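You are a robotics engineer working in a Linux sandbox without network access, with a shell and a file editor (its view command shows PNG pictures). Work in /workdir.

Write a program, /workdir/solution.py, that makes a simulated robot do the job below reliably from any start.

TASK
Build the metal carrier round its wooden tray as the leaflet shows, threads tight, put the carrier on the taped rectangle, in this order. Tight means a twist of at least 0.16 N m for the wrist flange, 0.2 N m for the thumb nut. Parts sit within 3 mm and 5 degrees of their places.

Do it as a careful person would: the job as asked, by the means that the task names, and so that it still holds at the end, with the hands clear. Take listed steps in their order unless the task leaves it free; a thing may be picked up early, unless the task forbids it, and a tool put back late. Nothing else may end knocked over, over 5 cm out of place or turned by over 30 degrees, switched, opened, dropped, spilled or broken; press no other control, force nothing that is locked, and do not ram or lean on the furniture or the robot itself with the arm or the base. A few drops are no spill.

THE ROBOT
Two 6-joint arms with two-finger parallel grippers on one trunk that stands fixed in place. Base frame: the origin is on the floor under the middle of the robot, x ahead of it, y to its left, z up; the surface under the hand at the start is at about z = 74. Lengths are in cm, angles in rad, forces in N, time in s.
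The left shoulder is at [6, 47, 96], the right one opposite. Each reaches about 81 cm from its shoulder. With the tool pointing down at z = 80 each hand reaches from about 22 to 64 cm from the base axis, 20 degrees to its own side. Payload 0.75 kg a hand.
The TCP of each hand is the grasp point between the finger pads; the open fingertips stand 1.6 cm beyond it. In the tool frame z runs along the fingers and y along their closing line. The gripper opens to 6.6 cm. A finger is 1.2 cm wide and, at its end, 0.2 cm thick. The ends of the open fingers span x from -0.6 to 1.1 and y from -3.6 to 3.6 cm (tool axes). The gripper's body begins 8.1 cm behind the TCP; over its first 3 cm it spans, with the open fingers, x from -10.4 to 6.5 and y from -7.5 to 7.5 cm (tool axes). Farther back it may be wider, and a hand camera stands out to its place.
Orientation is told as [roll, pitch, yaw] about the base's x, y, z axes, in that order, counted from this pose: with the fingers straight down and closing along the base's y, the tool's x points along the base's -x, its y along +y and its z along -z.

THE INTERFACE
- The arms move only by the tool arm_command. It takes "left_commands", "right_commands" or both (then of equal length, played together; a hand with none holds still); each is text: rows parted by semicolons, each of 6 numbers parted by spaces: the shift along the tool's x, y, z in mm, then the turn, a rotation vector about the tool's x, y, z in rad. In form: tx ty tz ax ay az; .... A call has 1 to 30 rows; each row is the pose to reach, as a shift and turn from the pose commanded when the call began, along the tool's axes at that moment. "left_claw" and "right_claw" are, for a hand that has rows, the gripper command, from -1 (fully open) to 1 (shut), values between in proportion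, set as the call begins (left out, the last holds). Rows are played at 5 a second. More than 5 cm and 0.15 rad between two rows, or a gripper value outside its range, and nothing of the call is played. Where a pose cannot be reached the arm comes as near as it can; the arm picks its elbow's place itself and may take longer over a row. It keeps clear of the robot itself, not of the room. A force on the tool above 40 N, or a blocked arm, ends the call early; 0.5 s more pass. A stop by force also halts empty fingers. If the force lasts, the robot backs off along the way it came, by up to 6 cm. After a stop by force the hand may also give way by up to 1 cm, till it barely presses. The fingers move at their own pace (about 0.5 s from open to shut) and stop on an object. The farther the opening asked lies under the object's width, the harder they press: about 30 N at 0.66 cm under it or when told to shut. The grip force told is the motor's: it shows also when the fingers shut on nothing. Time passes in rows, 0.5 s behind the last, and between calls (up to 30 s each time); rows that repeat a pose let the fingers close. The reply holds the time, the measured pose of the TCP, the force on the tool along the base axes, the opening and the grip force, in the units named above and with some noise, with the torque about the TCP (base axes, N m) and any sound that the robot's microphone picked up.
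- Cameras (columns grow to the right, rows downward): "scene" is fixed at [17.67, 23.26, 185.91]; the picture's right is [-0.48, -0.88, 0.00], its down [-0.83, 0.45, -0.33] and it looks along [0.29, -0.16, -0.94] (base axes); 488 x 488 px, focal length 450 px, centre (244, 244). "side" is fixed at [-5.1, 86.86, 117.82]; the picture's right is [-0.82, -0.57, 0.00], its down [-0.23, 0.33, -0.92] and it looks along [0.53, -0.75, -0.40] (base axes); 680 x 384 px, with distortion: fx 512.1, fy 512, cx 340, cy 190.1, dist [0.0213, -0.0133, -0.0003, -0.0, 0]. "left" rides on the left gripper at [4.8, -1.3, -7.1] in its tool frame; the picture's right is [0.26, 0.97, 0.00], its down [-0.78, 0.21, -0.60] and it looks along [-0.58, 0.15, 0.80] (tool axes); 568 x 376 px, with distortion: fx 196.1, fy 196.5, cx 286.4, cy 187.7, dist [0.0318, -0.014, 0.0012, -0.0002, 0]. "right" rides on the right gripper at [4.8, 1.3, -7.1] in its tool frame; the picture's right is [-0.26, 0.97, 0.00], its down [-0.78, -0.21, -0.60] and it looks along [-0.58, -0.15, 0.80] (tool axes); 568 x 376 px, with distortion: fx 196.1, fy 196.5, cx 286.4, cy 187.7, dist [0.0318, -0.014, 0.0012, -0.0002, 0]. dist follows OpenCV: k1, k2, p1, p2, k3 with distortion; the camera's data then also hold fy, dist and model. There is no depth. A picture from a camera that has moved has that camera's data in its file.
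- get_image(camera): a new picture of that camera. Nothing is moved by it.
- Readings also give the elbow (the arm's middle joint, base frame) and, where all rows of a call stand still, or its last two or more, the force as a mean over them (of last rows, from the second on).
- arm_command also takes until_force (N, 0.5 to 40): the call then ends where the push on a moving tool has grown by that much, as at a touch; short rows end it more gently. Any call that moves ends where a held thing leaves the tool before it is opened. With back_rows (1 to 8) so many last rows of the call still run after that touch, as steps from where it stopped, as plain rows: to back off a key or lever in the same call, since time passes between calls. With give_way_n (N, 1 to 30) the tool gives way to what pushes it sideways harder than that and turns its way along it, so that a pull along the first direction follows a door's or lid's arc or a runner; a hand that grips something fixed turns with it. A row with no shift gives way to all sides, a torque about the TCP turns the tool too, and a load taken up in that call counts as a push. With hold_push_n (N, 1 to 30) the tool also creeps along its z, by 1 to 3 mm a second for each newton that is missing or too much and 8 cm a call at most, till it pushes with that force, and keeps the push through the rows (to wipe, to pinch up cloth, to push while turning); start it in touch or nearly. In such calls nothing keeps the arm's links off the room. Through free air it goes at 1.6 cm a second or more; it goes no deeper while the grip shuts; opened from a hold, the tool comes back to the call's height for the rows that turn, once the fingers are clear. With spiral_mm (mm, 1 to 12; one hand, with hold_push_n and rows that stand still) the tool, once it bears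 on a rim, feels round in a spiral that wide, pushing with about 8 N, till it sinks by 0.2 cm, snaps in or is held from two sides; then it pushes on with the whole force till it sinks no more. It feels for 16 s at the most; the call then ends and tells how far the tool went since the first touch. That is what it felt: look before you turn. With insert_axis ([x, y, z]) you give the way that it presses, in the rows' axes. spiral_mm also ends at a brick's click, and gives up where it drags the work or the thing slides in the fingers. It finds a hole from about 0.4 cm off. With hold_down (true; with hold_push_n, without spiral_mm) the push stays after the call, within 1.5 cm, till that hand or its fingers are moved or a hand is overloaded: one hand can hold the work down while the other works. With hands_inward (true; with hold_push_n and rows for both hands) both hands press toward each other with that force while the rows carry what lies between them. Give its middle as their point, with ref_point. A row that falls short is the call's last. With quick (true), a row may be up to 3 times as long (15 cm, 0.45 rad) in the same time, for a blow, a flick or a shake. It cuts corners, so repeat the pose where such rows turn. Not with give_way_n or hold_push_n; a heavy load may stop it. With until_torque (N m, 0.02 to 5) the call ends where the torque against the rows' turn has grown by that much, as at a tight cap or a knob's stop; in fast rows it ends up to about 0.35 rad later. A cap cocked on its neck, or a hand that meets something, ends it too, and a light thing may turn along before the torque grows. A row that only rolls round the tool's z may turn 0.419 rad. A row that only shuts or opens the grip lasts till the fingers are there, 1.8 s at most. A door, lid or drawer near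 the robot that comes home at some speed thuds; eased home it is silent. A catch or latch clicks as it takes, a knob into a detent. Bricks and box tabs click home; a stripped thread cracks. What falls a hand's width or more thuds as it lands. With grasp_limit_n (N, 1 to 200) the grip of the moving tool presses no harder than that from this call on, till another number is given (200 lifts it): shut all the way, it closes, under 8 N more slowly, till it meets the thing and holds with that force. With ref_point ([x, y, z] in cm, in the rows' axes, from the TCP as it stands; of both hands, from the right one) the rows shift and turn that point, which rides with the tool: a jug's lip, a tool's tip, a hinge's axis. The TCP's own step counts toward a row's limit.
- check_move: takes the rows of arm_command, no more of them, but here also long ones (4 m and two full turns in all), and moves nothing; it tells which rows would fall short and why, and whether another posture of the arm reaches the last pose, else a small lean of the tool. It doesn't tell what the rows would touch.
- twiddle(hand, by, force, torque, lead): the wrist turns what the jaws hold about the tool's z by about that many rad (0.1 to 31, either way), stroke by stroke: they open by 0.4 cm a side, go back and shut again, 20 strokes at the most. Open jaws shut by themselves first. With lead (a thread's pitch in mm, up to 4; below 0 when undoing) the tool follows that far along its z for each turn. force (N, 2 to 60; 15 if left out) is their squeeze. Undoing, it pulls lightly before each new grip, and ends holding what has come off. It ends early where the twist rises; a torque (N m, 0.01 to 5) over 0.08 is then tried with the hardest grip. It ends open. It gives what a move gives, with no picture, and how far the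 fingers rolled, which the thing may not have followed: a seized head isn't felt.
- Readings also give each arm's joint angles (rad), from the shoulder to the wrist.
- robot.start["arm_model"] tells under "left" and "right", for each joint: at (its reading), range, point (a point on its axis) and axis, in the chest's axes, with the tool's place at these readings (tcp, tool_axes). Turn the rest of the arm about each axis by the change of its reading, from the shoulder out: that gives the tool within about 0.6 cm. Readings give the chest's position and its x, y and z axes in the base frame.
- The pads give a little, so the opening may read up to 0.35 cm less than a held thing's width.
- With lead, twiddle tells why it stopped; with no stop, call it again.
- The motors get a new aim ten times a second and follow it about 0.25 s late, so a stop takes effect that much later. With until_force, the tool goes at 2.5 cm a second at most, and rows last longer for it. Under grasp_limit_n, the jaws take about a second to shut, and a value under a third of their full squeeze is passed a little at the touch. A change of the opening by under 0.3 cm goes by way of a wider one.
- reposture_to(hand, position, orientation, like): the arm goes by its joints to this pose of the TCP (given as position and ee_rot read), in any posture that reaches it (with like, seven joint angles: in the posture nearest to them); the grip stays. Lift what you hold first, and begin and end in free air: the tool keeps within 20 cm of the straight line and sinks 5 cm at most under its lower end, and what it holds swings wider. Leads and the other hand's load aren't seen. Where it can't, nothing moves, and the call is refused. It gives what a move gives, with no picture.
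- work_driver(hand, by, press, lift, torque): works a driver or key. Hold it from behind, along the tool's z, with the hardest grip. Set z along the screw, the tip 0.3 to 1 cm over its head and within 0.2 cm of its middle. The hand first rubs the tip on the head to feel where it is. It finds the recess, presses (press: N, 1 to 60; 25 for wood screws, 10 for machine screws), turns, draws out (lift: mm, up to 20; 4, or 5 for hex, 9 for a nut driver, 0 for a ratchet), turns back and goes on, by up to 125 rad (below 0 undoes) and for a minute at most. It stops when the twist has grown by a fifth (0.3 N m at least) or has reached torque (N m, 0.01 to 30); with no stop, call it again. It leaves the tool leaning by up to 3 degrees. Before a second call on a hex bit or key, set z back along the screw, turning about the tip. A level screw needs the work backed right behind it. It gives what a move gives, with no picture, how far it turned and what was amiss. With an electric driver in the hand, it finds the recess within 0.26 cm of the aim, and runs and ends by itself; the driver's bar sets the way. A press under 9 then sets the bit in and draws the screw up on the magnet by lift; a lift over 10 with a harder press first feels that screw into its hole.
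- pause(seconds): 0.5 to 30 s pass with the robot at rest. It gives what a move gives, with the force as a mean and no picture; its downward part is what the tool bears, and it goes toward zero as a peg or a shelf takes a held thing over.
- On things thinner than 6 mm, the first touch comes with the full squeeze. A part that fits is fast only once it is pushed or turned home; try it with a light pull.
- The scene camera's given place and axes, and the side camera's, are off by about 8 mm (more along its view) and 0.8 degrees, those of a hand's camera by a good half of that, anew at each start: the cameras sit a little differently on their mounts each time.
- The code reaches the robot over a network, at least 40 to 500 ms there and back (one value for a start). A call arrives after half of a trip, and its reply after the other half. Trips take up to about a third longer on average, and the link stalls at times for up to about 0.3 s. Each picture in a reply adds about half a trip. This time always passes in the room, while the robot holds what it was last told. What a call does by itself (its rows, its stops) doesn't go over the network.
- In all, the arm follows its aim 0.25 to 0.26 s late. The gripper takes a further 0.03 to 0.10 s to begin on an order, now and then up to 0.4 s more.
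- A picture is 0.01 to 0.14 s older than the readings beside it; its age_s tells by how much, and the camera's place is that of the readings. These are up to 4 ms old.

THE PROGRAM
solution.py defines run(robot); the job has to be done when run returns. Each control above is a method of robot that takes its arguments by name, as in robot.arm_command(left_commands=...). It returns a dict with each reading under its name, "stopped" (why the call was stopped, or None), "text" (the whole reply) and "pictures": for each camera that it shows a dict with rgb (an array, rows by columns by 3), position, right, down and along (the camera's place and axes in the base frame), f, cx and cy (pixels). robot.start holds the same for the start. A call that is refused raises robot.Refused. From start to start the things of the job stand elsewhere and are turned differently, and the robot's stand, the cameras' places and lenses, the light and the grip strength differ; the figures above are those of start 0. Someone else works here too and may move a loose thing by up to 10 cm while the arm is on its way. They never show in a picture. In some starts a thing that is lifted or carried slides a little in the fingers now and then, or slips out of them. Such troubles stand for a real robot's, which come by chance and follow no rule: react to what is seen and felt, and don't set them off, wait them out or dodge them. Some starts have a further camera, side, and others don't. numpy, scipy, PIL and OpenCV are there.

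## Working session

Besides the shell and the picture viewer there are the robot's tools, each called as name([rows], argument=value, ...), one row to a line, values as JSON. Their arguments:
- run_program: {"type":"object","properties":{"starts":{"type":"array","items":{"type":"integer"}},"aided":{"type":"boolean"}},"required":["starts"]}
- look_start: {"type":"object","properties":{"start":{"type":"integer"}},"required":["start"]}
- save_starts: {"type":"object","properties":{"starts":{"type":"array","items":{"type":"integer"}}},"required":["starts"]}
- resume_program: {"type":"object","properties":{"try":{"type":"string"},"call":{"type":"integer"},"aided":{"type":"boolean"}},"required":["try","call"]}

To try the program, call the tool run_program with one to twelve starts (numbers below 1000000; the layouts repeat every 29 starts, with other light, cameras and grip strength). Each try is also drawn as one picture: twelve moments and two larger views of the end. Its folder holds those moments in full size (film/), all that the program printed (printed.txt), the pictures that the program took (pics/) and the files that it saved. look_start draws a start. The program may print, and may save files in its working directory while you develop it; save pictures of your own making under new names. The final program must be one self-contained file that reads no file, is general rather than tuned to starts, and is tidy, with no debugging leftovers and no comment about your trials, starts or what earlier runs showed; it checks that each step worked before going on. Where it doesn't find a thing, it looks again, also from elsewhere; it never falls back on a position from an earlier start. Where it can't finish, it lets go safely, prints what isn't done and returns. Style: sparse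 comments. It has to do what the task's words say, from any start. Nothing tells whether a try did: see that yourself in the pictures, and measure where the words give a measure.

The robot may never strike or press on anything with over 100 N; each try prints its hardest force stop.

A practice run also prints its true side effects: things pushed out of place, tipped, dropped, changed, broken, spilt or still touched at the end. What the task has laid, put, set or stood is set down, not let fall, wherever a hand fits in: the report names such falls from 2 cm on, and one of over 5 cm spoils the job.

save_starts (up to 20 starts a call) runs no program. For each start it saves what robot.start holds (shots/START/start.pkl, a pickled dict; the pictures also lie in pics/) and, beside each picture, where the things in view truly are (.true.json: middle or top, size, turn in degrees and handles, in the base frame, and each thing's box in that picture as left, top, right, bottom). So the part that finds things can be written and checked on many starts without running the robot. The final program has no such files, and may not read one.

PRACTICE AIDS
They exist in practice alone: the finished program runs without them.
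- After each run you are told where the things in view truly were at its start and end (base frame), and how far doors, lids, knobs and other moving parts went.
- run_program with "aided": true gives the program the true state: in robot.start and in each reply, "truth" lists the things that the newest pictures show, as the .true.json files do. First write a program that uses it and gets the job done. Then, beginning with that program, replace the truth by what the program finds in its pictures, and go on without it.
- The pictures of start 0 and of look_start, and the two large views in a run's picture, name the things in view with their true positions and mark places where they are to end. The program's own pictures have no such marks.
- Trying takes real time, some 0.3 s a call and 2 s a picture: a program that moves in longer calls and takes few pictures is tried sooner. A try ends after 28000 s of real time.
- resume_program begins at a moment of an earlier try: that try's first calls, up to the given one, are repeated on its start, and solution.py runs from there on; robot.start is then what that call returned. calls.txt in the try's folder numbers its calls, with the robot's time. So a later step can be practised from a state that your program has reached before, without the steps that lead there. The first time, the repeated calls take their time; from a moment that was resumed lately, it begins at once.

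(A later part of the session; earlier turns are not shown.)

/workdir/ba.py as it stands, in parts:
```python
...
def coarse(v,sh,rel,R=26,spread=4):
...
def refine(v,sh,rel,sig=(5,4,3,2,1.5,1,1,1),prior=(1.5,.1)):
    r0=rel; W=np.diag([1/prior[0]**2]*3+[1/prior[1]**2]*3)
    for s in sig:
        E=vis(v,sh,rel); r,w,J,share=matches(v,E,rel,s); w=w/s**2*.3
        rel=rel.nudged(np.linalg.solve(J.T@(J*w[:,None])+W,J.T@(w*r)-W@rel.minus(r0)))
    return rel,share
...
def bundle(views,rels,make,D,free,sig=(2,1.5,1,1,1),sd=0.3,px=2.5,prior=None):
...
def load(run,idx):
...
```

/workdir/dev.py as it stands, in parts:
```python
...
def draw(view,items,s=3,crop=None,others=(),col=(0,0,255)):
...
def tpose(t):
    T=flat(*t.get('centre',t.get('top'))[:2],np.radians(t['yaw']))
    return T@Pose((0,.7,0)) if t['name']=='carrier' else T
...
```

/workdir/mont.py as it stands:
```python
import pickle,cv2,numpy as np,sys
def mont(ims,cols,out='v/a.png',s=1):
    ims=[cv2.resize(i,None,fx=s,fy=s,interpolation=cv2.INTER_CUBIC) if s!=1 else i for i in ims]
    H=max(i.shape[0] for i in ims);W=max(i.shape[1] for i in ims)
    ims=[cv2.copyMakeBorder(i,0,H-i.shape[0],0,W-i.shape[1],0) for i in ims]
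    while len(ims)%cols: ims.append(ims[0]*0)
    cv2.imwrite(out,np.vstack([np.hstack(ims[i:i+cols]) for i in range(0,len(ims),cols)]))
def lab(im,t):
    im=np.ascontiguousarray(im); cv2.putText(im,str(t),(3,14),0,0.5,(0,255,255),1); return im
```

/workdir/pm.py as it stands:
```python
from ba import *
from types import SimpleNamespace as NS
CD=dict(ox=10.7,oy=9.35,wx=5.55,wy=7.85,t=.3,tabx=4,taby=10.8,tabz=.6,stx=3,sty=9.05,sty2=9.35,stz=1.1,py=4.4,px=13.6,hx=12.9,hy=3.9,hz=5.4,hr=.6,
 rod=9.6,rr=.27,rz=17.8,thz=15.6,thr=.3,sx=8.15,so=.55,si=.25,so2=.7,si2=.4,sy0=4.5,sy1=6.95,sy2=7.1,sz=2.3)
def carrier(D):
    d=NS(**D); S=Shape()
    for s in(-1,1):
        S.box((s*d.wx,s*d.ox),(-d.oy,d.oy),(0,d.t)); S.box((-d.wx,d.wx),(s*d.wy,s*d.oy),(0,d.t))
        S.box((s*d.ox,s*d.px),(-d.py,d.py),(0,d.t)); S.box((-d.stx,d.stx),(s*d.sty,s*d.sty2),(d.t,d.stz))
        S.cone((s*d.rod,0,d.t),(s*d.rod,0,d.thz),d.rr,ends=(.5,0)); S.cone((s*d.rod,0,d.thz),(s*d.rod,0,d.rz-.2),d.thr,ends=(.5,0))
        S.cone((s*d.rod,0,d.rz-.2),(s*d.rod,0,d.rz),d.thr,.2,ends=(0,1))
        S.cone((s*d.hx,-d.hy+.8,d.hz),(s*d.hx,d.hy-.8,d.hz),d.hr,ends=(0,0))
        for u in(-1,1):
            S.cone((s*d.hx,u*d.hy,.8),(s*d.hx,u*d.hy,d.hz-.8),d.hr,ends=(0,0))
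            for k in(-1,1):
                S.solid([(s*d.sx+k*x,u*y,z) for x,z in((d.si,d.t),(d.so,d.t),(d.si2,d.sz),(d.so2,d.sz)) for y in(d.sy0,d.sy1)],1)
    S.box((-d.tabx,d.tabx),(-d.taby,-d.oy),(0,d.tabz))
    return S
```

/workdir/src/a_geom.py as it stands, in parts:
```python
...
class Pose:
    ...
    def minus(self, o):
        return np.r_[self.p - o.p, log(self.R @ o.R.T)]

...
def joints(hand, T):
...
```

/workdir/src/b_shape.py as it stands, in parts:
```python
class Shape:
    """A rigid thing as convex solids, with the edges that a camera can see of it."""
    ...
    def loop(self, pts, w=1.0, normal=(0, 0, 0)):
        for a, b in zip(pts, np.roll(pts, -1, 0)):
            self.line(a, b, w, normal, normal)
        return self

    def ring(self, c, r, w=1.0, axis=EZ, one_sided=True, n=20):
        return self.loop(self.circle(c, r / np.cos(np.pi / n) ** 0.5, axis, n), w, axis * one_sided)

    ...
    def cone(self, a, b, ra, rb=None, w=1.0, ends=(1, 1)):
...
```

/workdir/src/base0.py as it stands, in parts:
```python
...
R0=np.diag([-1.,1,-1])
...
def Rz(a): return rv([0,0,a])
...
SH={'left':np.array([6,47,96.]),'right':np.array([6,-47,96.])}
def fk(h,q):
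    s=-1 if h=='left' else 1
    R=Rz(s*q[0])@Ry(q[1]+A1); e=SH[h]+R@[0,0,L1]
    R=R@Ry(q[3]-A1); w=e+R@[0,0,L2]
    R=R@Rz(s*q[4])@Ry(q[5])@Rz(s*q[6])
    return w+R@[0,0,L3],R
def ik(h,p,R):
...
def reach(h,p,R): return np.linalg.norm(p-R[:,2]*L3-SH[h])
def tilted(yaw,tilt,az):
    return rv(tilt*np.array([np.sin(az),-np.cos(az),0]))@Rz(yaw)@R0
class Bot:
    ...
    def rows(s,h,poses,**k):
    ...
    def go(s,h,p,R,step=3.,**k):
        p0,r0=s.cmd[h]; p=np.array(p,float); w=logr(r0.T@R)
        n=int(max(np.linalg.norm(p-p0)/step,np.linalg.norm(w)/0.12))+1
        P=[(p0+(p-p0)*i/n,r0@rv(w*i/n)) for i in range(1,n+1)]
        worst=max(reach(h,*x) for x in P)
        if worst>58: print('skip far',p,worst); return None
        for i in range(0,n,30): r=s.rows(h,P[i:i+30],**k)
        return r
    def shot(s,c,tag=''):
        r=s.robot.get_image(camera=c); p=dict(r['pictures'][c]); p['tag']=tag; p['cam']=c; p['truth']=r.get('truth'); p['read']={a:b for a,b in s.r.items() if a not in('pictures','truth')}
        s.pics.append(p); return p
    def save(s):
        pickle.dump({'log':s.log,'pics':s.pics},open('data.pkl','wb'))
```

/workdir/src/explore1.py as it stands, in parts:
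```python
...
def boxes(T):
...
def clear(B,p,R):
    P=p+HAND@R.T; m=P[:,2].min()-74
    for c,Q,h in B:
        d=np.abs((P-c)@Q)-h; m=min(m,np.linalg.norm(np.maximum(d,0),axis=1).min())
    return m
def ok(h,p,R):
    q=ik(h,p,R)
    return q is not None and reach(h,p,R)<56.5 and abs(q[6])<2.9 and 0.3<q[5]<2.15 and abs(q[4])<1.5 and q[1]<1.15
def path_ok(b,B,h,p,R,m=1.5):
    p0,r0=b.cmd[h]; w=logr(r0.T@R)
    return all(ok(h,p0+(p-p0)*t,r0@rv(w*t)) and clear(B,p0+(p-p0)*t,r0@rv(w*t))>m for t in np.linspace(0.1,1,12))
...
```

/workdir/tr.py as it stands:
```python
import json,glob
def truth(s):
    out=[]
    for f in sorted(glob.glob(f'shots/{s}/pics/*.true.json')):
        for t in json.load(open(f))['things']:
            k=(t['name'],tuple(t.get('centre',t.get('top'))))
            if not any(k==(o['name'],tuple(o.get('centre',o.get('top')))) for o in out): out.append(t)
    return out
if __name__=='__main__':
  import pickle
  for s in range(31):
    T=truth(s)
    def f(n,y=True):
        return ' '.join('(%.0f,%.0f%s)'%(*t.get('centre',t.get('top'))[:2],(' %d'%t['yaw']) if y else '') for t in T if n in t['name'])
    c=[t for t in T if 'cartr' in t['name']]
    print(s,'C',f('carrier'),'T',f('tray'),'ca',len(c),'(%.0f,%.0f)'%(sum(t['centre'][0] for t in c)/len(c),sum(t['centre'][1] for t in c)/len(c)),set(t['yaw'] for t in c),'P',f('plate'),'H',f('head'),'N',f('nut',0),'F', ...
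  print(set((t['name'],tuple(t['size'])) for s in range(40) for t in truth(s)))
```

View /workdir/v/a.png

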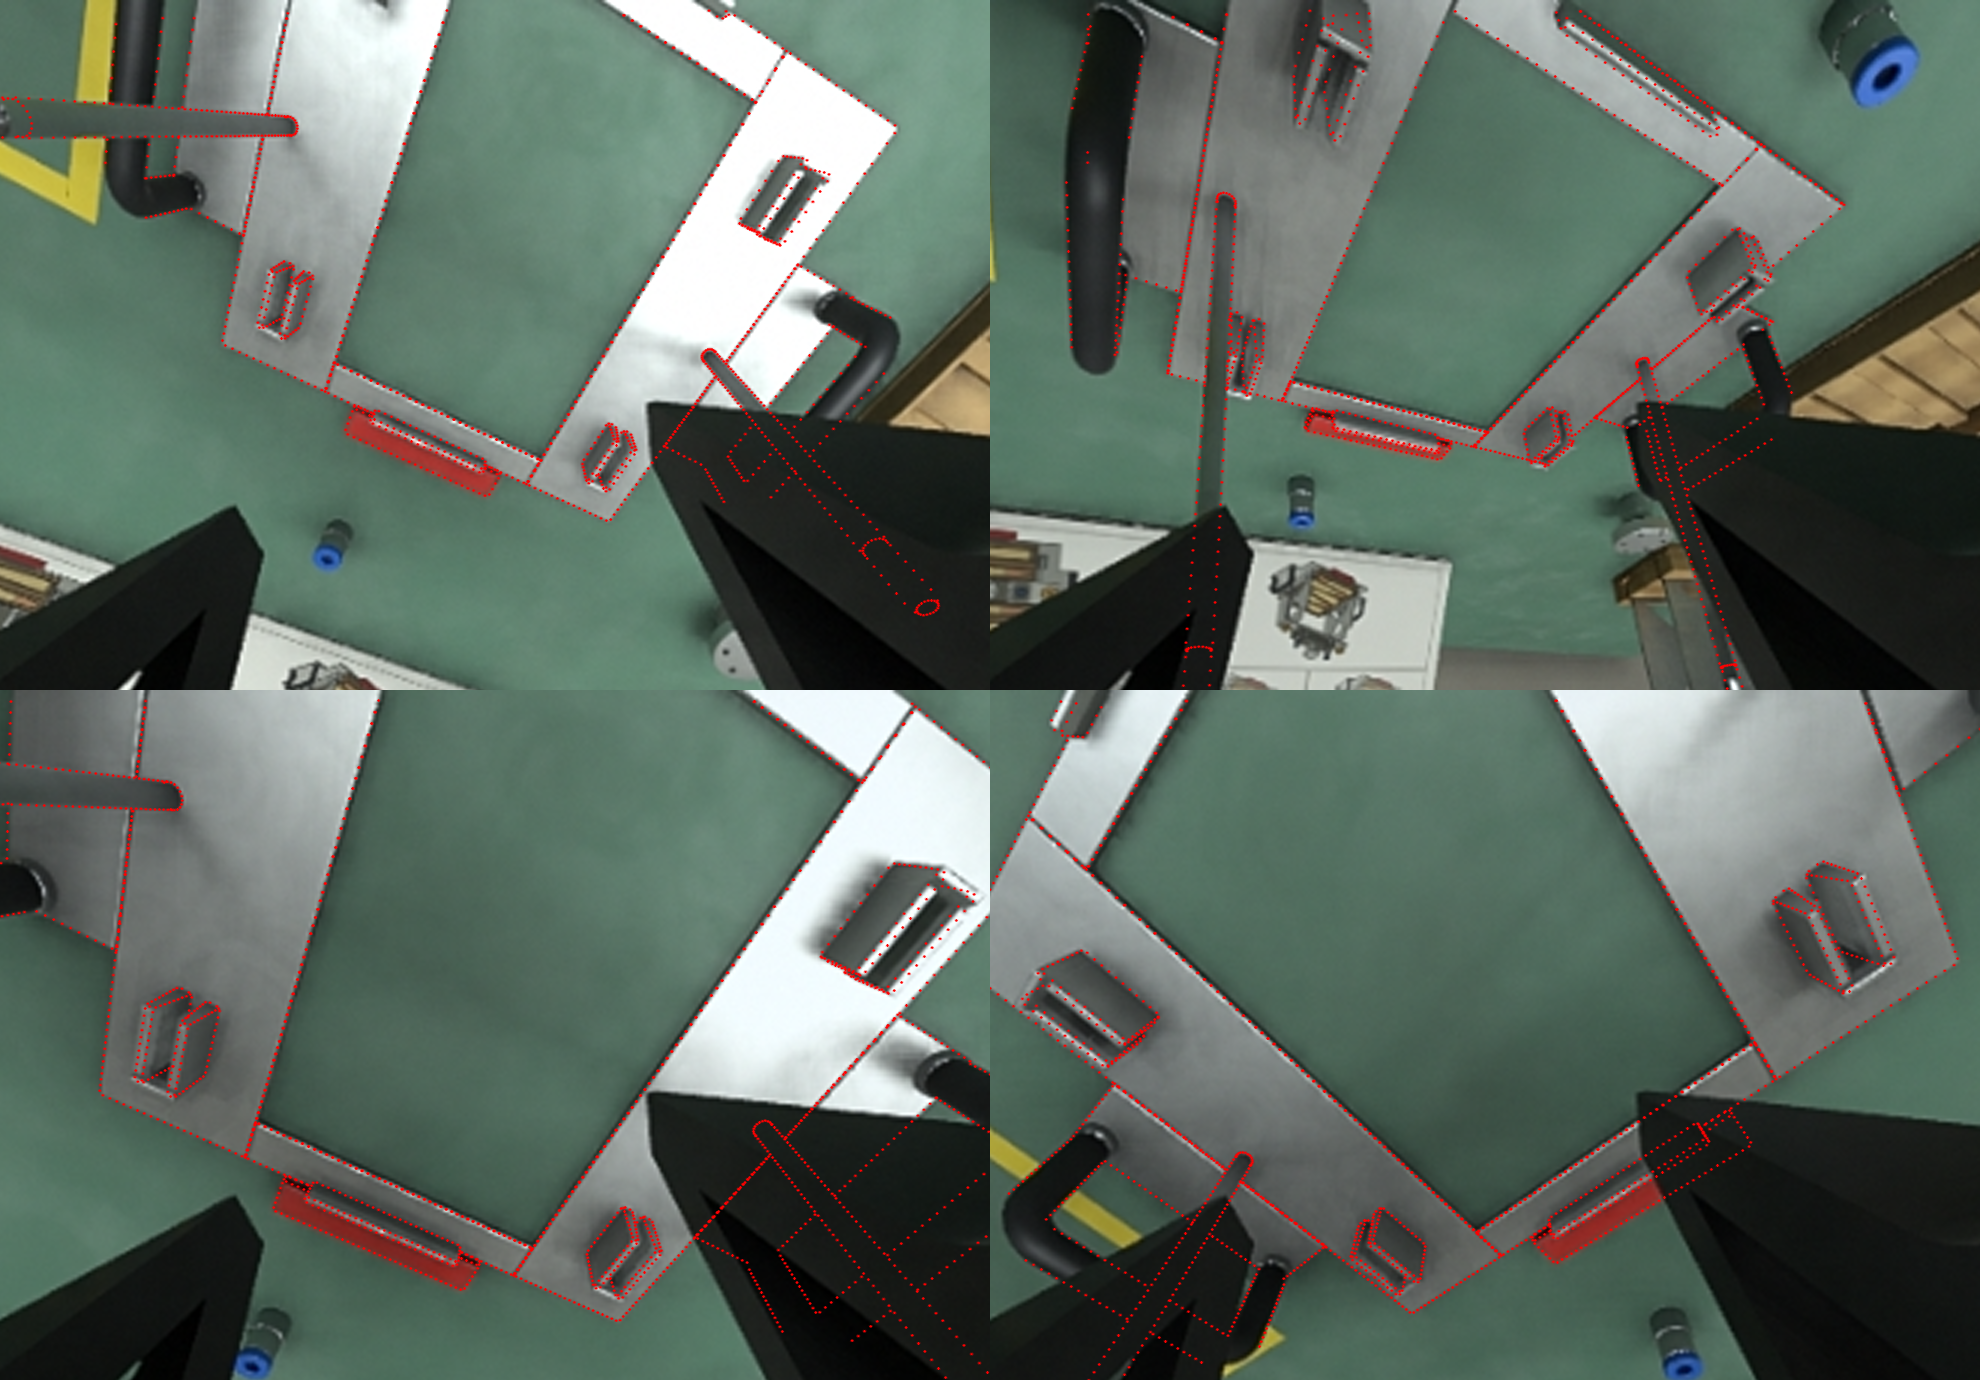

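```bash
cd /workdir; cat >> pm.py <<'E'
HD=dict(lx=10.8,ly=2.,t=.5,hole=9.7,hr=.35,bx=3.8,by=1.7,bz=3.5,k0=4.7,k1=7.,ky=1.5,kz=2.9,nx=5.85,nr=.35,nz=4.3,sr=.3,sz=4.6,hexr=.7,hexz=3.2)
def head(D):
    d=NS(**D); S=Shape()
    S.box((-d.lx,d.lx),(-d.ly,d.ly),(0,d.t),0); S.loop([(x*d.lx,y*d.ly,d.t) for x,y in((1,1),(1,-1),(-1,-1),(-1,1))])
    S.box((-d.bx,d.bx),(-d.by,d.by),(d.t,d.bz)); S.cone((0,0,d.bz),(0,0,d.sz),d.sr,ends=(.5,1))
    for s in(-1,1):
        S.ring((s*d.hole,0,d.t),d.hr,2); S.box((s*d.k0,s*d.k1),(-d.ky,d.ky),(d.t,d.kz))
        S.cone((s*d.nx,0,d.hexz),(s*d.nx,0,d.nz),d.nr); S.ring((s*d.nx,0,d.hexz),d.hexr)
    return S
TD=dict(x=7.3,y=8.9,z=2.2,wall=.3,fl=.4,rz=.9,pitch=3.4,rw=.5,rx=6.8,e0=8.)
def tray(D):
    d=NS(**D); S=Shape()
    S.box((-d.x,d.x),(-d.y,d.y),(0,d.fl),0)
    sq=lambda x,y,z:[(a*x,b*y,z) for a,b in((1,1),(1,-1),(-1,-1),(-1,1))]
    S.loop(sq(d.x,d.y,d.z)); S.loop(sq(d.x-d.wall,d.y-d.wall,d.z)); S.loop(sq(d.x,d.y,0))
    for s in(-1,1):
        S.box((s*d.x,s*(d.x-d.wall)),(-d.y,d.y),(0,d.z),0); S.box((-d.x,d.x),(s*d.y,s*(d.y-d.wall)),(0,d.z),0)
        for k in(.5,1.5):
            y=s*k*d.pitch; S.box((-d.rx,d.rx),(y-d.rw,y+d.rw),(d.fl,d.rz))
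        S.box((-d.rx,d.rx),(s*d.e0,s*(d.y-d.wall)),(d.fl,d.rz))
    return S
E
python3 - <<'E'
from pm import *
from tr import truth
T=truth(6); g=lambda n:[tpose(t) for t in T if n in t['name']]
C=g('head')[0]
V=load('004_start6',range(10,15)); sh=head(HD)
rels=[refine(v,sh,coarse(v,sh,v.told.inv@C))[0] for v in V]
D,rels=bundle(V,rels,head,HD,[k for k in HD if k not in('lx','t')],sig=(3,3,2,2,1.5,1,1,1))
for v,r in zip(V,rels): print((C@r.inv).minus(v.told)*[1,1,1,57.3,57.3,57.3])
sh=head(D); ims=[draw(V[i],[(sh,rels[i])],3,(130,0,460,230)) for i in(0,1)]
C=g('tray')[0]
V=load('004_start6',range(24,27)); sh=tray(TD)
rels=[refine(v,sh,coarse(v,sh,v.told.inv@C))[0] for v in V]
D,rels=bundle(V,rels,tray,TD,[k for k in TD if k not in('x','y','z')],sig=(3,3,2,2,1.5,1,1,1))
for v,r in zip(V,rels): print((C@r.inv).minus(v.told)*[1,1,1,57.3,57.3,57.3])
sh=tray(D); ims+=[draw(V[i],[(sh,rels[i])],3,(130,0,460,230)) for i in(0,2)]
mont(ims,2)
E
```

```text
ly=1.995(7) hole=9.699(21) hr=0.348(13) bx=3.577(16) by=1.821(8) bz=3.052(46) k0=4.520(16) k1=6.575(21) ky=1.648(9) kz=2.686(42) nx=5.576(21) nr=0.341(8) nz=4.048(58) sr=0.332(13) sz=4.231(80) hexr=0.692(9) hexz=2.883(52)
[[0.568 0.416 0.623 0.335 0.368]
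 [0.818 0.938 0.83  0.928 0.944]]
[ 0.582  0.047 -0.423 -0.422  2.624  1.295]
[-0.166  0.334 -0.353 -2.385  0.906  0.798]
[ 0.162  0.382 -0.837 -2.468  0.113  0.663]
[ 0.4    0.463 -0.557 -1.435  1.616  0.814]
[ 0.235  0.708 -0.737 -3.22   1.106  0.88 ]
wall=0.363(7) fl=0.660(27) rz=1.006(19) pitch=3.392(5) rw=0.523(3) rx=6.773(21) e0=7.803(11)
[[0.393 0.388 0.34 ]
 [0.879 0.904 0.896]]
[-0.669 -1.002 -0.116 -3.707  1.029  9.299]
[ 0.23  -0.528  0.333 -4.78   1.454  9.509]
[-1.304 -0.176 -0.336 -3.835  0.489  9.451]
```

View /workdir/v/a.png

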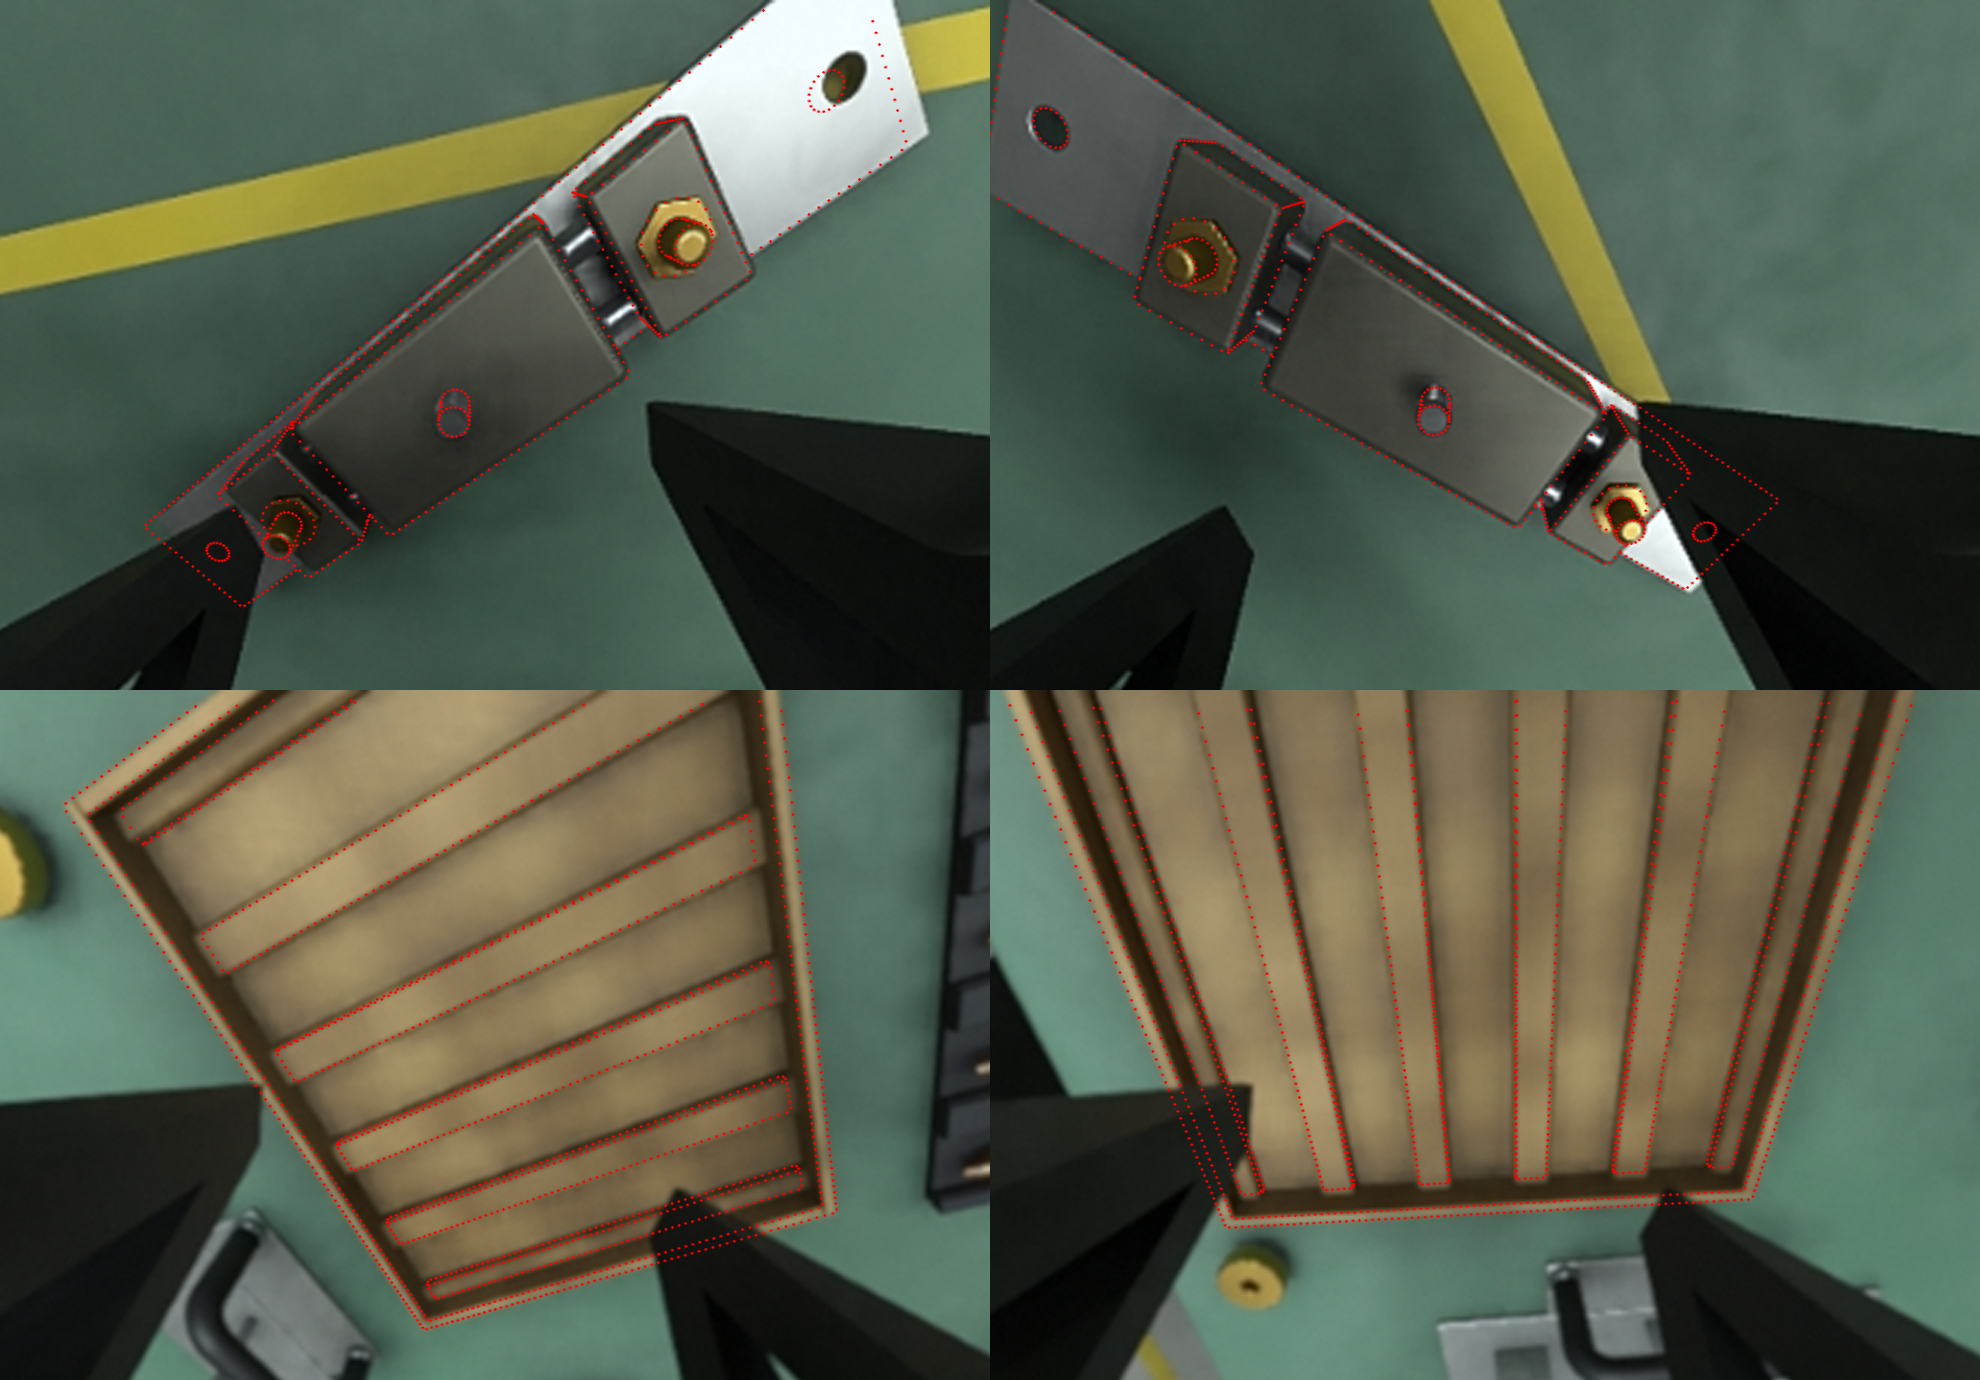

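```bash
cd /workdir; python3 - <<'E'
from dev import *
D=pickle.load(open('runs/004_start6/data.pkl','rb'))
prev={}
for h,(p,R),k,r in D['log']:
    qc=joints(h,Pose(p,R)); qm=np.delete(r[h+'_joint angles'],2)
    d=qc-prev.get(h,qc); prev[h]=qc
    print(h[0],np.round(qm,2),'dir',''.join('+' if x>.01 else '-' if x<-.01 else '0' for x in d),'err',np.round((qm-qc)*1000).astype(int),np.round(np.array(r[h+'_position'])-p,2),r[h+'_force'])
E
```

```text
l [ 0.28 -0.32  2.17  0.01  1.29  0.28] dir 000000 err [-3  5  1 10 -2 -6] [ 0.01 -0.12 -0.12] [9.6, -2.9, 3.6]
r [ 0.53 -0.03  1.85  0.    1.34  0.53] dir 000000 err [ -1  17 -12   2  11  -1] [ 0.13  0.06 -0.25] [11.4, 7.3, 2.7]
r [ 0.53  0.05  2.02 -1.29  0.46  1.59] dir 0++--+ err [  7 -11  -4  23   8  -4] [-0.19  0.15  0.55] [0.5, 2.1, 4.7]
r [ 0.2   0.79  1.09 -0.04  0.12  0.04] dir -+-+-- err [  4  -8  15 -42   3  40] [-0.36  0.22 -0.24] [-19.2, -4.1, 0.7]
r [ 0.32  0.86  0.95  0.03  0.19 -0.02] dir ++-0+0 err [ -3  -1   2  26   8 -17] [-0.06 -0.12 -0.16] [-8.7, -2.7, 1.9]
r [ 0.45  0.86  0.93  0.01  0.23 -0.  ] dir +--0+0 err [-2 21 -9  7 14 -3] [ 0.11 -0.15 -1.44] [-13.5, -7.5, -3.3]
r [ 0.56  0.83  0.93 -0.01  0.27  0.02] dir +-00+0 err [ -1  44 -14 -14  13  16] [ 0.26 -0.03 -2.87] [17.5, 10.7, -2.5]
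r [ 0.59  0.94  0.96  0.02  0.11 -0.02] dir ++00-0 err [ -1 -13  18  23  10 -21] [-0.27 -0.23 -0.11] [-15.8, -9.2, 2.1]
r [ 0.48  0.95  0.99  0.04  0.04 -0.04] dir -0+0-0 err [  2  -6  -4  40   7 -37] [-0.03  0.22  0.55] [0.6, 1.1, 4.5]
r [ 0.35  0.86  1.26 -0.02 -0.09  0.03] dir --+-++ err [    3    38    -5  3125  -195 -3112] [-0.35  0.14 -2.65] [18.0, 7.6, -6.6]
r [ 0.2   0.79  1.41 -0.06 -0.16  0.06] dir --+++- err [    0    35    -1 -3203  -335  3207] [-0.38  0.12 -2.41] [17.4, 4.9, -5.4]
r [ 0.29  0.79  1.49 -0.03 -0.15  0.04] dir +++0-0 err [   -2     2    -3 -3173  -289  3179] [0.1  0.02 0.06] [5.6, 2.1, -0.3]
r [ 0.57  1.04  0.97  0.02  0.14 -0.02] dir ++--0+ err [ -3  -3   1  21   7 -21] [ 0.05 -0.15  0.11] [-19.1, -10.2, 3.7]
r [ 0.4   0.01  2.11 -1.37  0.33  1.58] dir --+-++ err [  6  18   2 -11  -4  20] [-0.03  0.39 -0.86] [11.2, 4.9, -2.2]
r [ 0.53 -0.05  1.9  -0.    1.29  0.53] dir +--++- err [ -3 -13  13  -3  -7   2] [-0.12 -0.25  0.12] [-9.1, -5.9, -2.8]
r [0.07 0.58 1.49 0.01 1.08 0.  ] dir -+-0-- err [ 2 -7  6 10  2  0] [-0.17  0.3   0.2 ] [-13.7, -0.3, 1.5]
r [ 0.07  0.58  1.48  0.01  1.08 -1.2 ] dir 00000- err [ 2 -2  1 10  2  3] [-0.07  0.28  0.11] [-6.7, -0.7, 1.6]
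r [0.07 0.58 1.48 0.01 1.08 1.19] dir 00000+ err [  2  -2  -1  14   1 -11] [0.02 0.33 0.06] [3.3, 0.7, 2.6]
r [-0.04  0.58  1.48  0.01  0.98 -0.  ] dir -000-- err [ 3 -3  1 14  5 -3] [-0.06  0.4   0.13] [0.0, 1.3, 3.6]
r [ 0.19  0.48  1.71  0.01  0.88 -0.  ] dir +-+0-0 err [-4 23 -5 14 12 -5] [-0.31  0.01 -0.93] [14.2, 2.1, -3.6]
r [ 0.19  0.31  1.54  0.01  1.22 -0.  ] dir 0--0+0 err [-2 24 18 12 -6 -2] [-0.39  0.07 -1.63] [-1.9, -0.4, -6.8]
r [ 0.47 -0.08  2.01  0.01  1.21 -0.01] dir +-+0-0 err [-12  11  -5  10  -2  -9] [ 0.29 -0.01 -0.16] [9.7, 4.4, -0.5]
r [0.48 0.26 2.24 0.01 0.63 0.  ] dir 0++0-0 err [  1 -14  -6   7   7   0] [0.3  0.31 0.55] [3.1, 0.8, 5.3]
r [ 0.48 -0.07  2.03  0.    1.2   0.  ] dir 0--0+0 err [ -1  17  16   5 -11   0] [-0.23 -0.05 -0.94] [-1.5, 0.9, -6.3]
r [0.77 0.59 1.04 0.   1.52 0.  ] dir ++-0+0 err [-6 -6 12  0 -2  5] [ 0.08 -0.36 -0.02] [-11.6, -12.0, -4.0]
r [0.77 0.6  1.04 0.   1.5  0.  ] dir 00+0-0 err [ -5   0 -12   0   8   5] [ 0.24 -0.12  0.37] [4.2, 3.5, 4.9]
r [ 0.78  0.6   1.05 -0.    1.49 -1.19] dir 00000- err [-1  0 -5 -3  4 11] [ 0.04 -0.04  0.15] [-6.3, -8.7, -2.5]
r [0.78 0.6  1.06 0.   1.49 1.2 ] dir 00000+ err [ 1  2 -1  0  1 -1] [ 0.01  0.01 -0.03] [5.9, 7.1, 3.7]
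r [ 0.78 -0.02  2.26 -0.03  0.32  0.03] dir 0-+0-- err [  4  18 -10 -33   8  33] [ 0.1   0.09 -0.44] [6.4, 9.4, -0.8]
r [ 0.78 -0.11  2.2  -0.01  0.48  0.  ] dir 0--0+0 err [ 1 16 10 -9 -1  5] [-0.2  -0.25 -0.99] [-1.3, 0.2, -7.4]
r [ 0.78  0.59  1.03 -0.    1.52 -0.  ] dir 0+-0+0 err [ 1 -8  5 -2  3 -3] [-0.09 -0.11  0.26] [-11.6, -12.0, -4.7]
r [ 0.78  0.67  1.2  -0.    1.26 -0.  ] dir 0++0-0 err [  1   2 -28  -2  20  -3] [0.26 0.32 0.71] [3.6, 2.9, 4.0]
r [ 0.78  0.67  1.2  -0.    1.29 -1.2 ] dir 0--0+- err [ 1 25 -3 -3  3  4] [-0.14 -0.14 -1.19] [6.0, 5.8, -2.8]
r [0.78 0.67 1.22 0.   1.25 1.19] dir 0++0-+ err [  1   2 -10   0   8 -11] [0.05 0.12 0.2 ] [-6.8, -5.8, 0.3]
r [0.78 0.62 1.04 0.   1.51 1.2 ] dir 0--0+0 err [ 1 27 16  2 -8  1] [-0.17 -0.12 -1.85] [-0.4, -0.7, -5.8]
r [0.62 0.4  1.39 0.   1.39 0.  ] dir --+0-- err [ 2 25 -7  2 10  2] [-0.06  0.09 -0.96] [13.5, 10.2, 2.2]
r [ 0.62  0.4   1.39  0.    1.39 -0.  ] dir 000000 err [ 2 25 -7  2 10 -2] [-0.07  0.08 -0.94] [11.4, 9.0, 0.8]
r [ 0.62  0.4   1.38  0.    1.4  -0.  ] dir 00-0+0 err [ 2 30  6  2 -2 -2] [-0.17 -0.03 -1.57] [-0.7, -0.6, -7.2]
r [ 0.29 -0.31  2.17  0.01  1.28  0.28] dir --+0-+ err [ 6 14 -8  9 -3 -3] [ 0.25  0.38 -0.07] [8.6, 3.4, 0.9]
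l [ 0.85  0.42  1.7   0.    1.02 -0.  ] dir ++-0-- err [ -6 -17  15   5   0  -3] [-0.08  0.34  0.34] [-6.8, 8.8, 0.0]
l [0.86 0.42 1.69 0.   1.02 1.18] dir 00000+ err [ -3 -11   6   5   0 -18] [-0.03  0.04  0.35] [-4.8, 5.5, 0.8]
l [ 0.86  0.42  1.69  0.    1.03 -1.2 ] dir 00000- err [  1 -10   3   2   1  -1] [ 0.   -0.04  0.37] [-4.2, 4.1, -0.1]
l [ 0.44  0.22  2.06  0.01  0.87 -0.02] dir --+0-+ err [  6  18  -7  10   2 -16] [-0.09 -0.37 -0.46] [10.0, -5.6, -2.7]
l [0.44 0.22 2.07 0.02 0.86 1.18] dir 00000+ err [  1  15  -4  16  -4 -22] [-0.08 -0.26 -0.44] [8.1, -4.0, -2.2]
l [ 0.44  0.22  2.07  0.02  0.86 -1.21] dir 00000- err [ -1  13  -2  17   0 -11] [-0.14 -0.21 -0.39] [2.7, -0.9, -3.0]
l [ 0.52  0.18  2.33  0.02  0.63 -0.03] dir +-+0-+ err [ -5  12 -15  24   6 -30] [ 0.2  -0.25 -0.11] [8.4, -4.0, -4.1]
l [0.52 0.18 2.34 0.02 0.62 1.17] dir 00000+ err [  0  10  -5  21  -4 -34] [ 0.01 -0.3  -0.21] [8.3, -4.6, -4.7]
l [ 0.52  0.18  2.34  0.02  0.62 -1.22] dir 00000- err [  0   9  -3  19  -4 -15] [-0.04 -0.27 -0.19] [4.3, -3.1, -5.1]
l [ 0.37  0.36  1.46  0.02  1.02 -0.02] dir -+-0++ err [ -3 -14  21  21  -8 -21] [-0.41 -0.07  0.12] [-13.3, 4.6, -3.9]
l [ 0.37  0.18  1.89  0.04  0.49 -0.03] dir 0-+0-0 err [ -3  25 -16  37  18 -30] [ 0.05 -0.23 -0.79] [12.5, -5.4, -0.5]
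l [0.37 0.28 1.62 0.02 0.84 1.18] dir 0+-0++ err [  0 -10  10  17  -3 -20] [-0.33 -0.17  0.17] [-11.3, 2.9, -1.2]
l [ 0.66  0.7   1.41  0.01  0.64 -0.  ] dir ++-0-- err [ -2 -12  10   9   4  -2] [-0.17  0.16  0.35] [-11.9, 8.8, 2.2]
```

```bash
cd /workdir; sed -n '1,/^def run/p' src/explore1.py | head -n -1 > src/ex_lib.py; cat > src/explore2.py <<'E'
def campose(h,p,R):
    s=1 if h=='right' else -1
    return p+R@[4.8,s*1.3,-7.1],R@np.array([[-.256*s,.967,0],[-.777,-.206*s,-.596],[-.577,-.152*s,.803]]).T
def run(robot):
    b=Bot(robot); T=robot.start['truth']; B=boxes(T); rng=np.random.default_rng(1)
    get=lambda n:[t for t in T if n in t['name']]
    b.go('left',[30,45,97],R0); b.go('right',[33,-40,97],R0)
    side=robot.start['pictures']['side']; h='left' if side['position'][1]>0 else 'right'
    d=side['along']; print(side['position'],d)
    p=np.array([38,46*(1 if h=='left' else -1),92.]); 
    if h=='left': p[0]=30
    for yaw in(0,.8,1.6,2.4,-.8,-1.6):
        if clear(B,p,Rz(yaw)@R0)>2: b.go(h,p,Rz(yaw)@R0); b.shot('side','body')
    b.go(h,p+[0,0,5],R0)
    for h in SH:
        for c in(-.5,0,.5,1,-1):
            b.rows(h,[b.cmd[h]]*3,**{h+'_claw':c}); b.shot(h,'finger')
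    C=np.r_[get('carrier')[0]['centre'][:2],75]; Tr=np.r_[get('tray')[0]['centre'][:2],75]
    for h in('right','left'):
        n=0
        for it in range(20000):
            c=C if h=='right' or rng.random()<.5 else Tr
            az=np.arctan2(*(c-SH[h])[1::-1])
            R=tilted(az+rng.uniform(-2.6,2.6),rng.choice([0,0,rng.uniform(0,.8)]),az+rng.uniform(-1,1))
            p=c+[rng.uniform(-18,18),rng.uniform(-22,22),rng.uniform(8,24)]
            cp,cR=campose(h,p,R); x=cR.T@(c-cp)
            if x[2]<5 or abs(x[0]/x[2])>.5 or not -.6<x[1]/x[2]<-.1 or np.linalg.norm(x)>34: continue
            if not ok(h,p,R) or clear(B,p,R)<3 or not path_ok(b,B,h,p,R,3): continue
            b.go(h,p,R,step=4); b.shot(h,'cal'); n+=1
            if n==16: break
        if h=='right':
            az=np.arctan2(*(C-SH[h])[1::-1]); R=tilted(az,0,0); p=C+[0,0,21.5]
            while reach(h,p,R)>54: p[:2]-=[.5*np.cos(az),.5*np.sin(az)]
            b.go(h,[b.cmd[h][0][0],b.cmd[h][0][1],max(b.cmd[h][0][2],94)],b.cmd[h][1]); b.go(h,p,R); b.shot(h,'ramp'); q0=ik(h,p,R)
            amp=np.array([.6,1,0,1,1,1,1])*np.array([1,-1,0,1,1,1,1])
            for i,k in enumerate(list(range(1,9))+list(range(7,-9,-1))+list(range(-7,3))):
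                b.rows(h,[fk(h,q0+amp*.005*k)])
                if i%3==1: b.shot(h,'ramp')
            for i in range(3):
                b.r=robot.pause(seconds=2); b.log.append((h,b.cmd[h],{'pause':1},dict(b.r)))
            b.go(h,[30,-40,98],R0)
    b.save()
E
cat src/base0.py src/ex_lib.py src/explore2.py > solution.py
```

```text
(no output)
```

run_program(starts=[28,4], aided=true)

```text
start 28: the program ran to its end; ended at 167 s after 151 calls; force stops 0; side effects: none; picture: runs/005_start28/film.png
truly, at the start (base frame, cm): carrier middle [35.4, -0.6, 82.9], turned -93.0 degrees; short wooden tray middle [34.8, 22.6, 75.1], turned -90.0 degrees; inert cartridge middle [29.7, 41.2, 75.4], turned -1.0 degrees; inert cartridge middle [33.1, 41.0, 75.4], turned -1.0 degrees; inert cartridge middle [36.5, 40.8, 75.4], turned -1.0 degrees; inert cartridge middle [39.9, 40.6, 75.4], turned -1.0 degrees; inert cartridge middle [43.3, 40.4, 75.4], turned -1.0 degrees; pierced side plate middle [50.5, 26.5, 82.5], turned -1.0 degrees; pierced side plate middle [55.5, 26.4, 82.5], turned -1.0 degrees; air cylinder head middle [62.7, -43.1, 76.3], turned 84.0 degrees; thumb nut middle [39.7, -21.7, 74.7], turned 91.0 degrees; thumb nut middle [32.3, -20.3, 74.7], turned 93.0 degrees; wrist flange middle [75.8, 35.0, 75.8], turned -51.0 degrees; blue air coupler middle [63.1, 31.7, 75.4], turned 76.0 degrees; blue air coupler middle [66.1, 21.1, 75.4], turned 25.0 degrees; taped rectangle top [37.5, -33.5, 74.0], turned -90.0 degrees
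truly, at the end (base frame, cm): carrier middle [35.4, -0.6, 82.9], turned -93.0 degrees; short wooden tray middle [34.8, 22.6, 75.1], turned -90.0 degrees; inert cartridge middle [29.7, 41.2, 75.4], turned -1.0 degrees; inert cartridge middle [33.1, 41.0, 75.4], turned -1.0 degrees; inert cartridge middle [36.5, 40.8, 75.4], turned -1.0 degrees; inert cartridge middle [39.9, 40.6, 75.4], turned -1.0 degrees; inert cartridge middle [43.3, 40.4, 75.4], turned -1.0 degrees; pierced side plate middle [50.5, 26.5, 82.5], turned -1.0 degrees; pierced side plate middle [55.5, 26.4, 82.5], turned -1.0 degrees; air cylinder head middle [62.7, -43.1, 76.3], turned 84.0 degrees; thumb nut middle [39.7, -21.7, 74.7], turned 91.0 degrees; thumb nut middle [32.3, -20.3, 74.7], turned 93.0 degrees; wrist flange middle [75.8, 35.0, 75.8], turned -51.0 degrees; blue air coupler middle [63.1, 31.7, 75.4], turned 76.0 degrees; blue air coupler middle [66.1, 21.1, 75.4], turned 25.0 degrees; taped rectangle top [37.5, -33.5, 74.0], turned -90.0 degrees
[-50.15 107.71 152.07] [ 0.621 -0.645 -0.446]
STOP ['left hand out of reach, approached as far as the arm can: row 6 (row 6: joint 6 at its end (1 is at the shoulder); short by 0.1 cm and 0.087 rad)']
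STOP ['left hand out of reach, approached as far as the arm can: row 1 (row 1: joint 6 at its end (1 is at the shoulder); short by 0.2 cm and 0.105 rad)']

start 4: the program ran to its end; ended at 184 s after 151 calls; force stops 0; side effects: none; picture: runs/005_start4/film.png
truly, at the start (base frame, cm): carrier middle [46.8, 5.0, 82.9], turned -90.0 degrees; short wooden tray middle [42.4, 30.8, 75.1], turned -81.0 degrees; inert cartridge middle [35.0, 49.1, 75.4], turned 10.0 degrees; inert cartridge middle [38.3, 49.6, 75.4], turned 10.0 degrees; inert cartridge middle [41.7, 50.0, 75.4], turned 10.0 degrees; inert cartridge middle [45.1, 50.5, 75.4], turned 10.0 degrees; inert cartridge middle [48.4, 51.0, 75.4], turned 10.0 degrees; pierced side plate middle [59.7, 43.3, 82.5], turned 12.0 degrees; pierced side plate middle [64.6, 44.4, 82.5], turned 12.0 degrees; air cylinder head middle [31.3, -5.1, 76.3], turned 89.0 degrees; thumb nut middle [60.6, 14.0, 74.7], turned -1.0 degrees; thumb nut middle [46.6, -21.5, 74.7], turned -11.0 degrees; wrist flange middle [65.9, 19.9, 75.8], turned 46.0 degrees; blue air coupler middle [60.3, 28.1, 75.4], turned 130.0 degrees; blue air coupler middle [62.1, -15.5, 75.4], turned -102.0 degrees; taped rectangle top [42.5, -28.5, 74.0], turned -90.0 degrees
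truly, at the end (base frame, cm): carrier middle [46.8, 5.0, 82.9], turned -90.0 degrees; short wooden tray middle [42.4, 30.8, 75.1], turned -81.0 degrees; inert cartridge middle [35.0, 49.1, 75.4], turned 10.0 degrees; inert cartridge middle [38.3, 49.6, 75.4], turned 10.0 degrees; inert cartridge middle [41.7, 50.0, 75.4], turned 10.0 degrees; inert cartridge middle [45.1, 50.5, 75.4], turned 10.0 degrees; inert cartridge middle [48.4, 51.0, 75.4], turned 10.0 degrees; pierced side plate middle [59.7, 43.3, 82.5], turned 12.0 degrees; pierced side plate middle [64.6, 44.4, 82.5], turned 12.0 degrees; air cylinder head middle [31.3, -5.1, 76.3], turned 89.0 degrees; thumb nut middle [60.6, 14.0, 74.7], turned -1.0 degrees; thumb nut middle [46.6, -21.5, 74.7], turned -11.0 degrees; wrist flange middle [65.9, 19.9, 75.8], turned 46.0 degrees; blue air coupler middle [60.3, 28.1, 75.4], turned 130.0 degrees; blue air coupler middle [62.1, -15.5, 75.4], turned -102.0 degrees; taped rectangle top [42.5, -28.5, 74.0], turned -90.0 degrees
[ 17.6  103.5  109.42] [ 0.278 -0.919 -0.28 ]
STOP ['left hand out of reach, approached as far as the arm can: row 6 (row 6: joint 6 at its end (1 is at the shoulder); short by 0.2 cm and 0.07 rad)']
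STOP ['left hand out of reach, approached as far as the arm can: row 1 (row 1: joint 6 at its end (1 is at the shoulder); short by 0.1 cm and 0.105 rad)']
```

```bash
cd /workdir; ls -la runs/*/data.pkl
```

```text
-rw-r--r-- 1 agent agent 24048457 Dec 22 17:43 runs/004_start6/data.pkl
-rw-r--r-- 1 agent agent 39883370 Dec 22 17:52 runs/005_start28/data.pkl
-rw-r--r-- 1 agent agent 39883199 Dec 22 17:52 runs/005_start4/data.pkl
```

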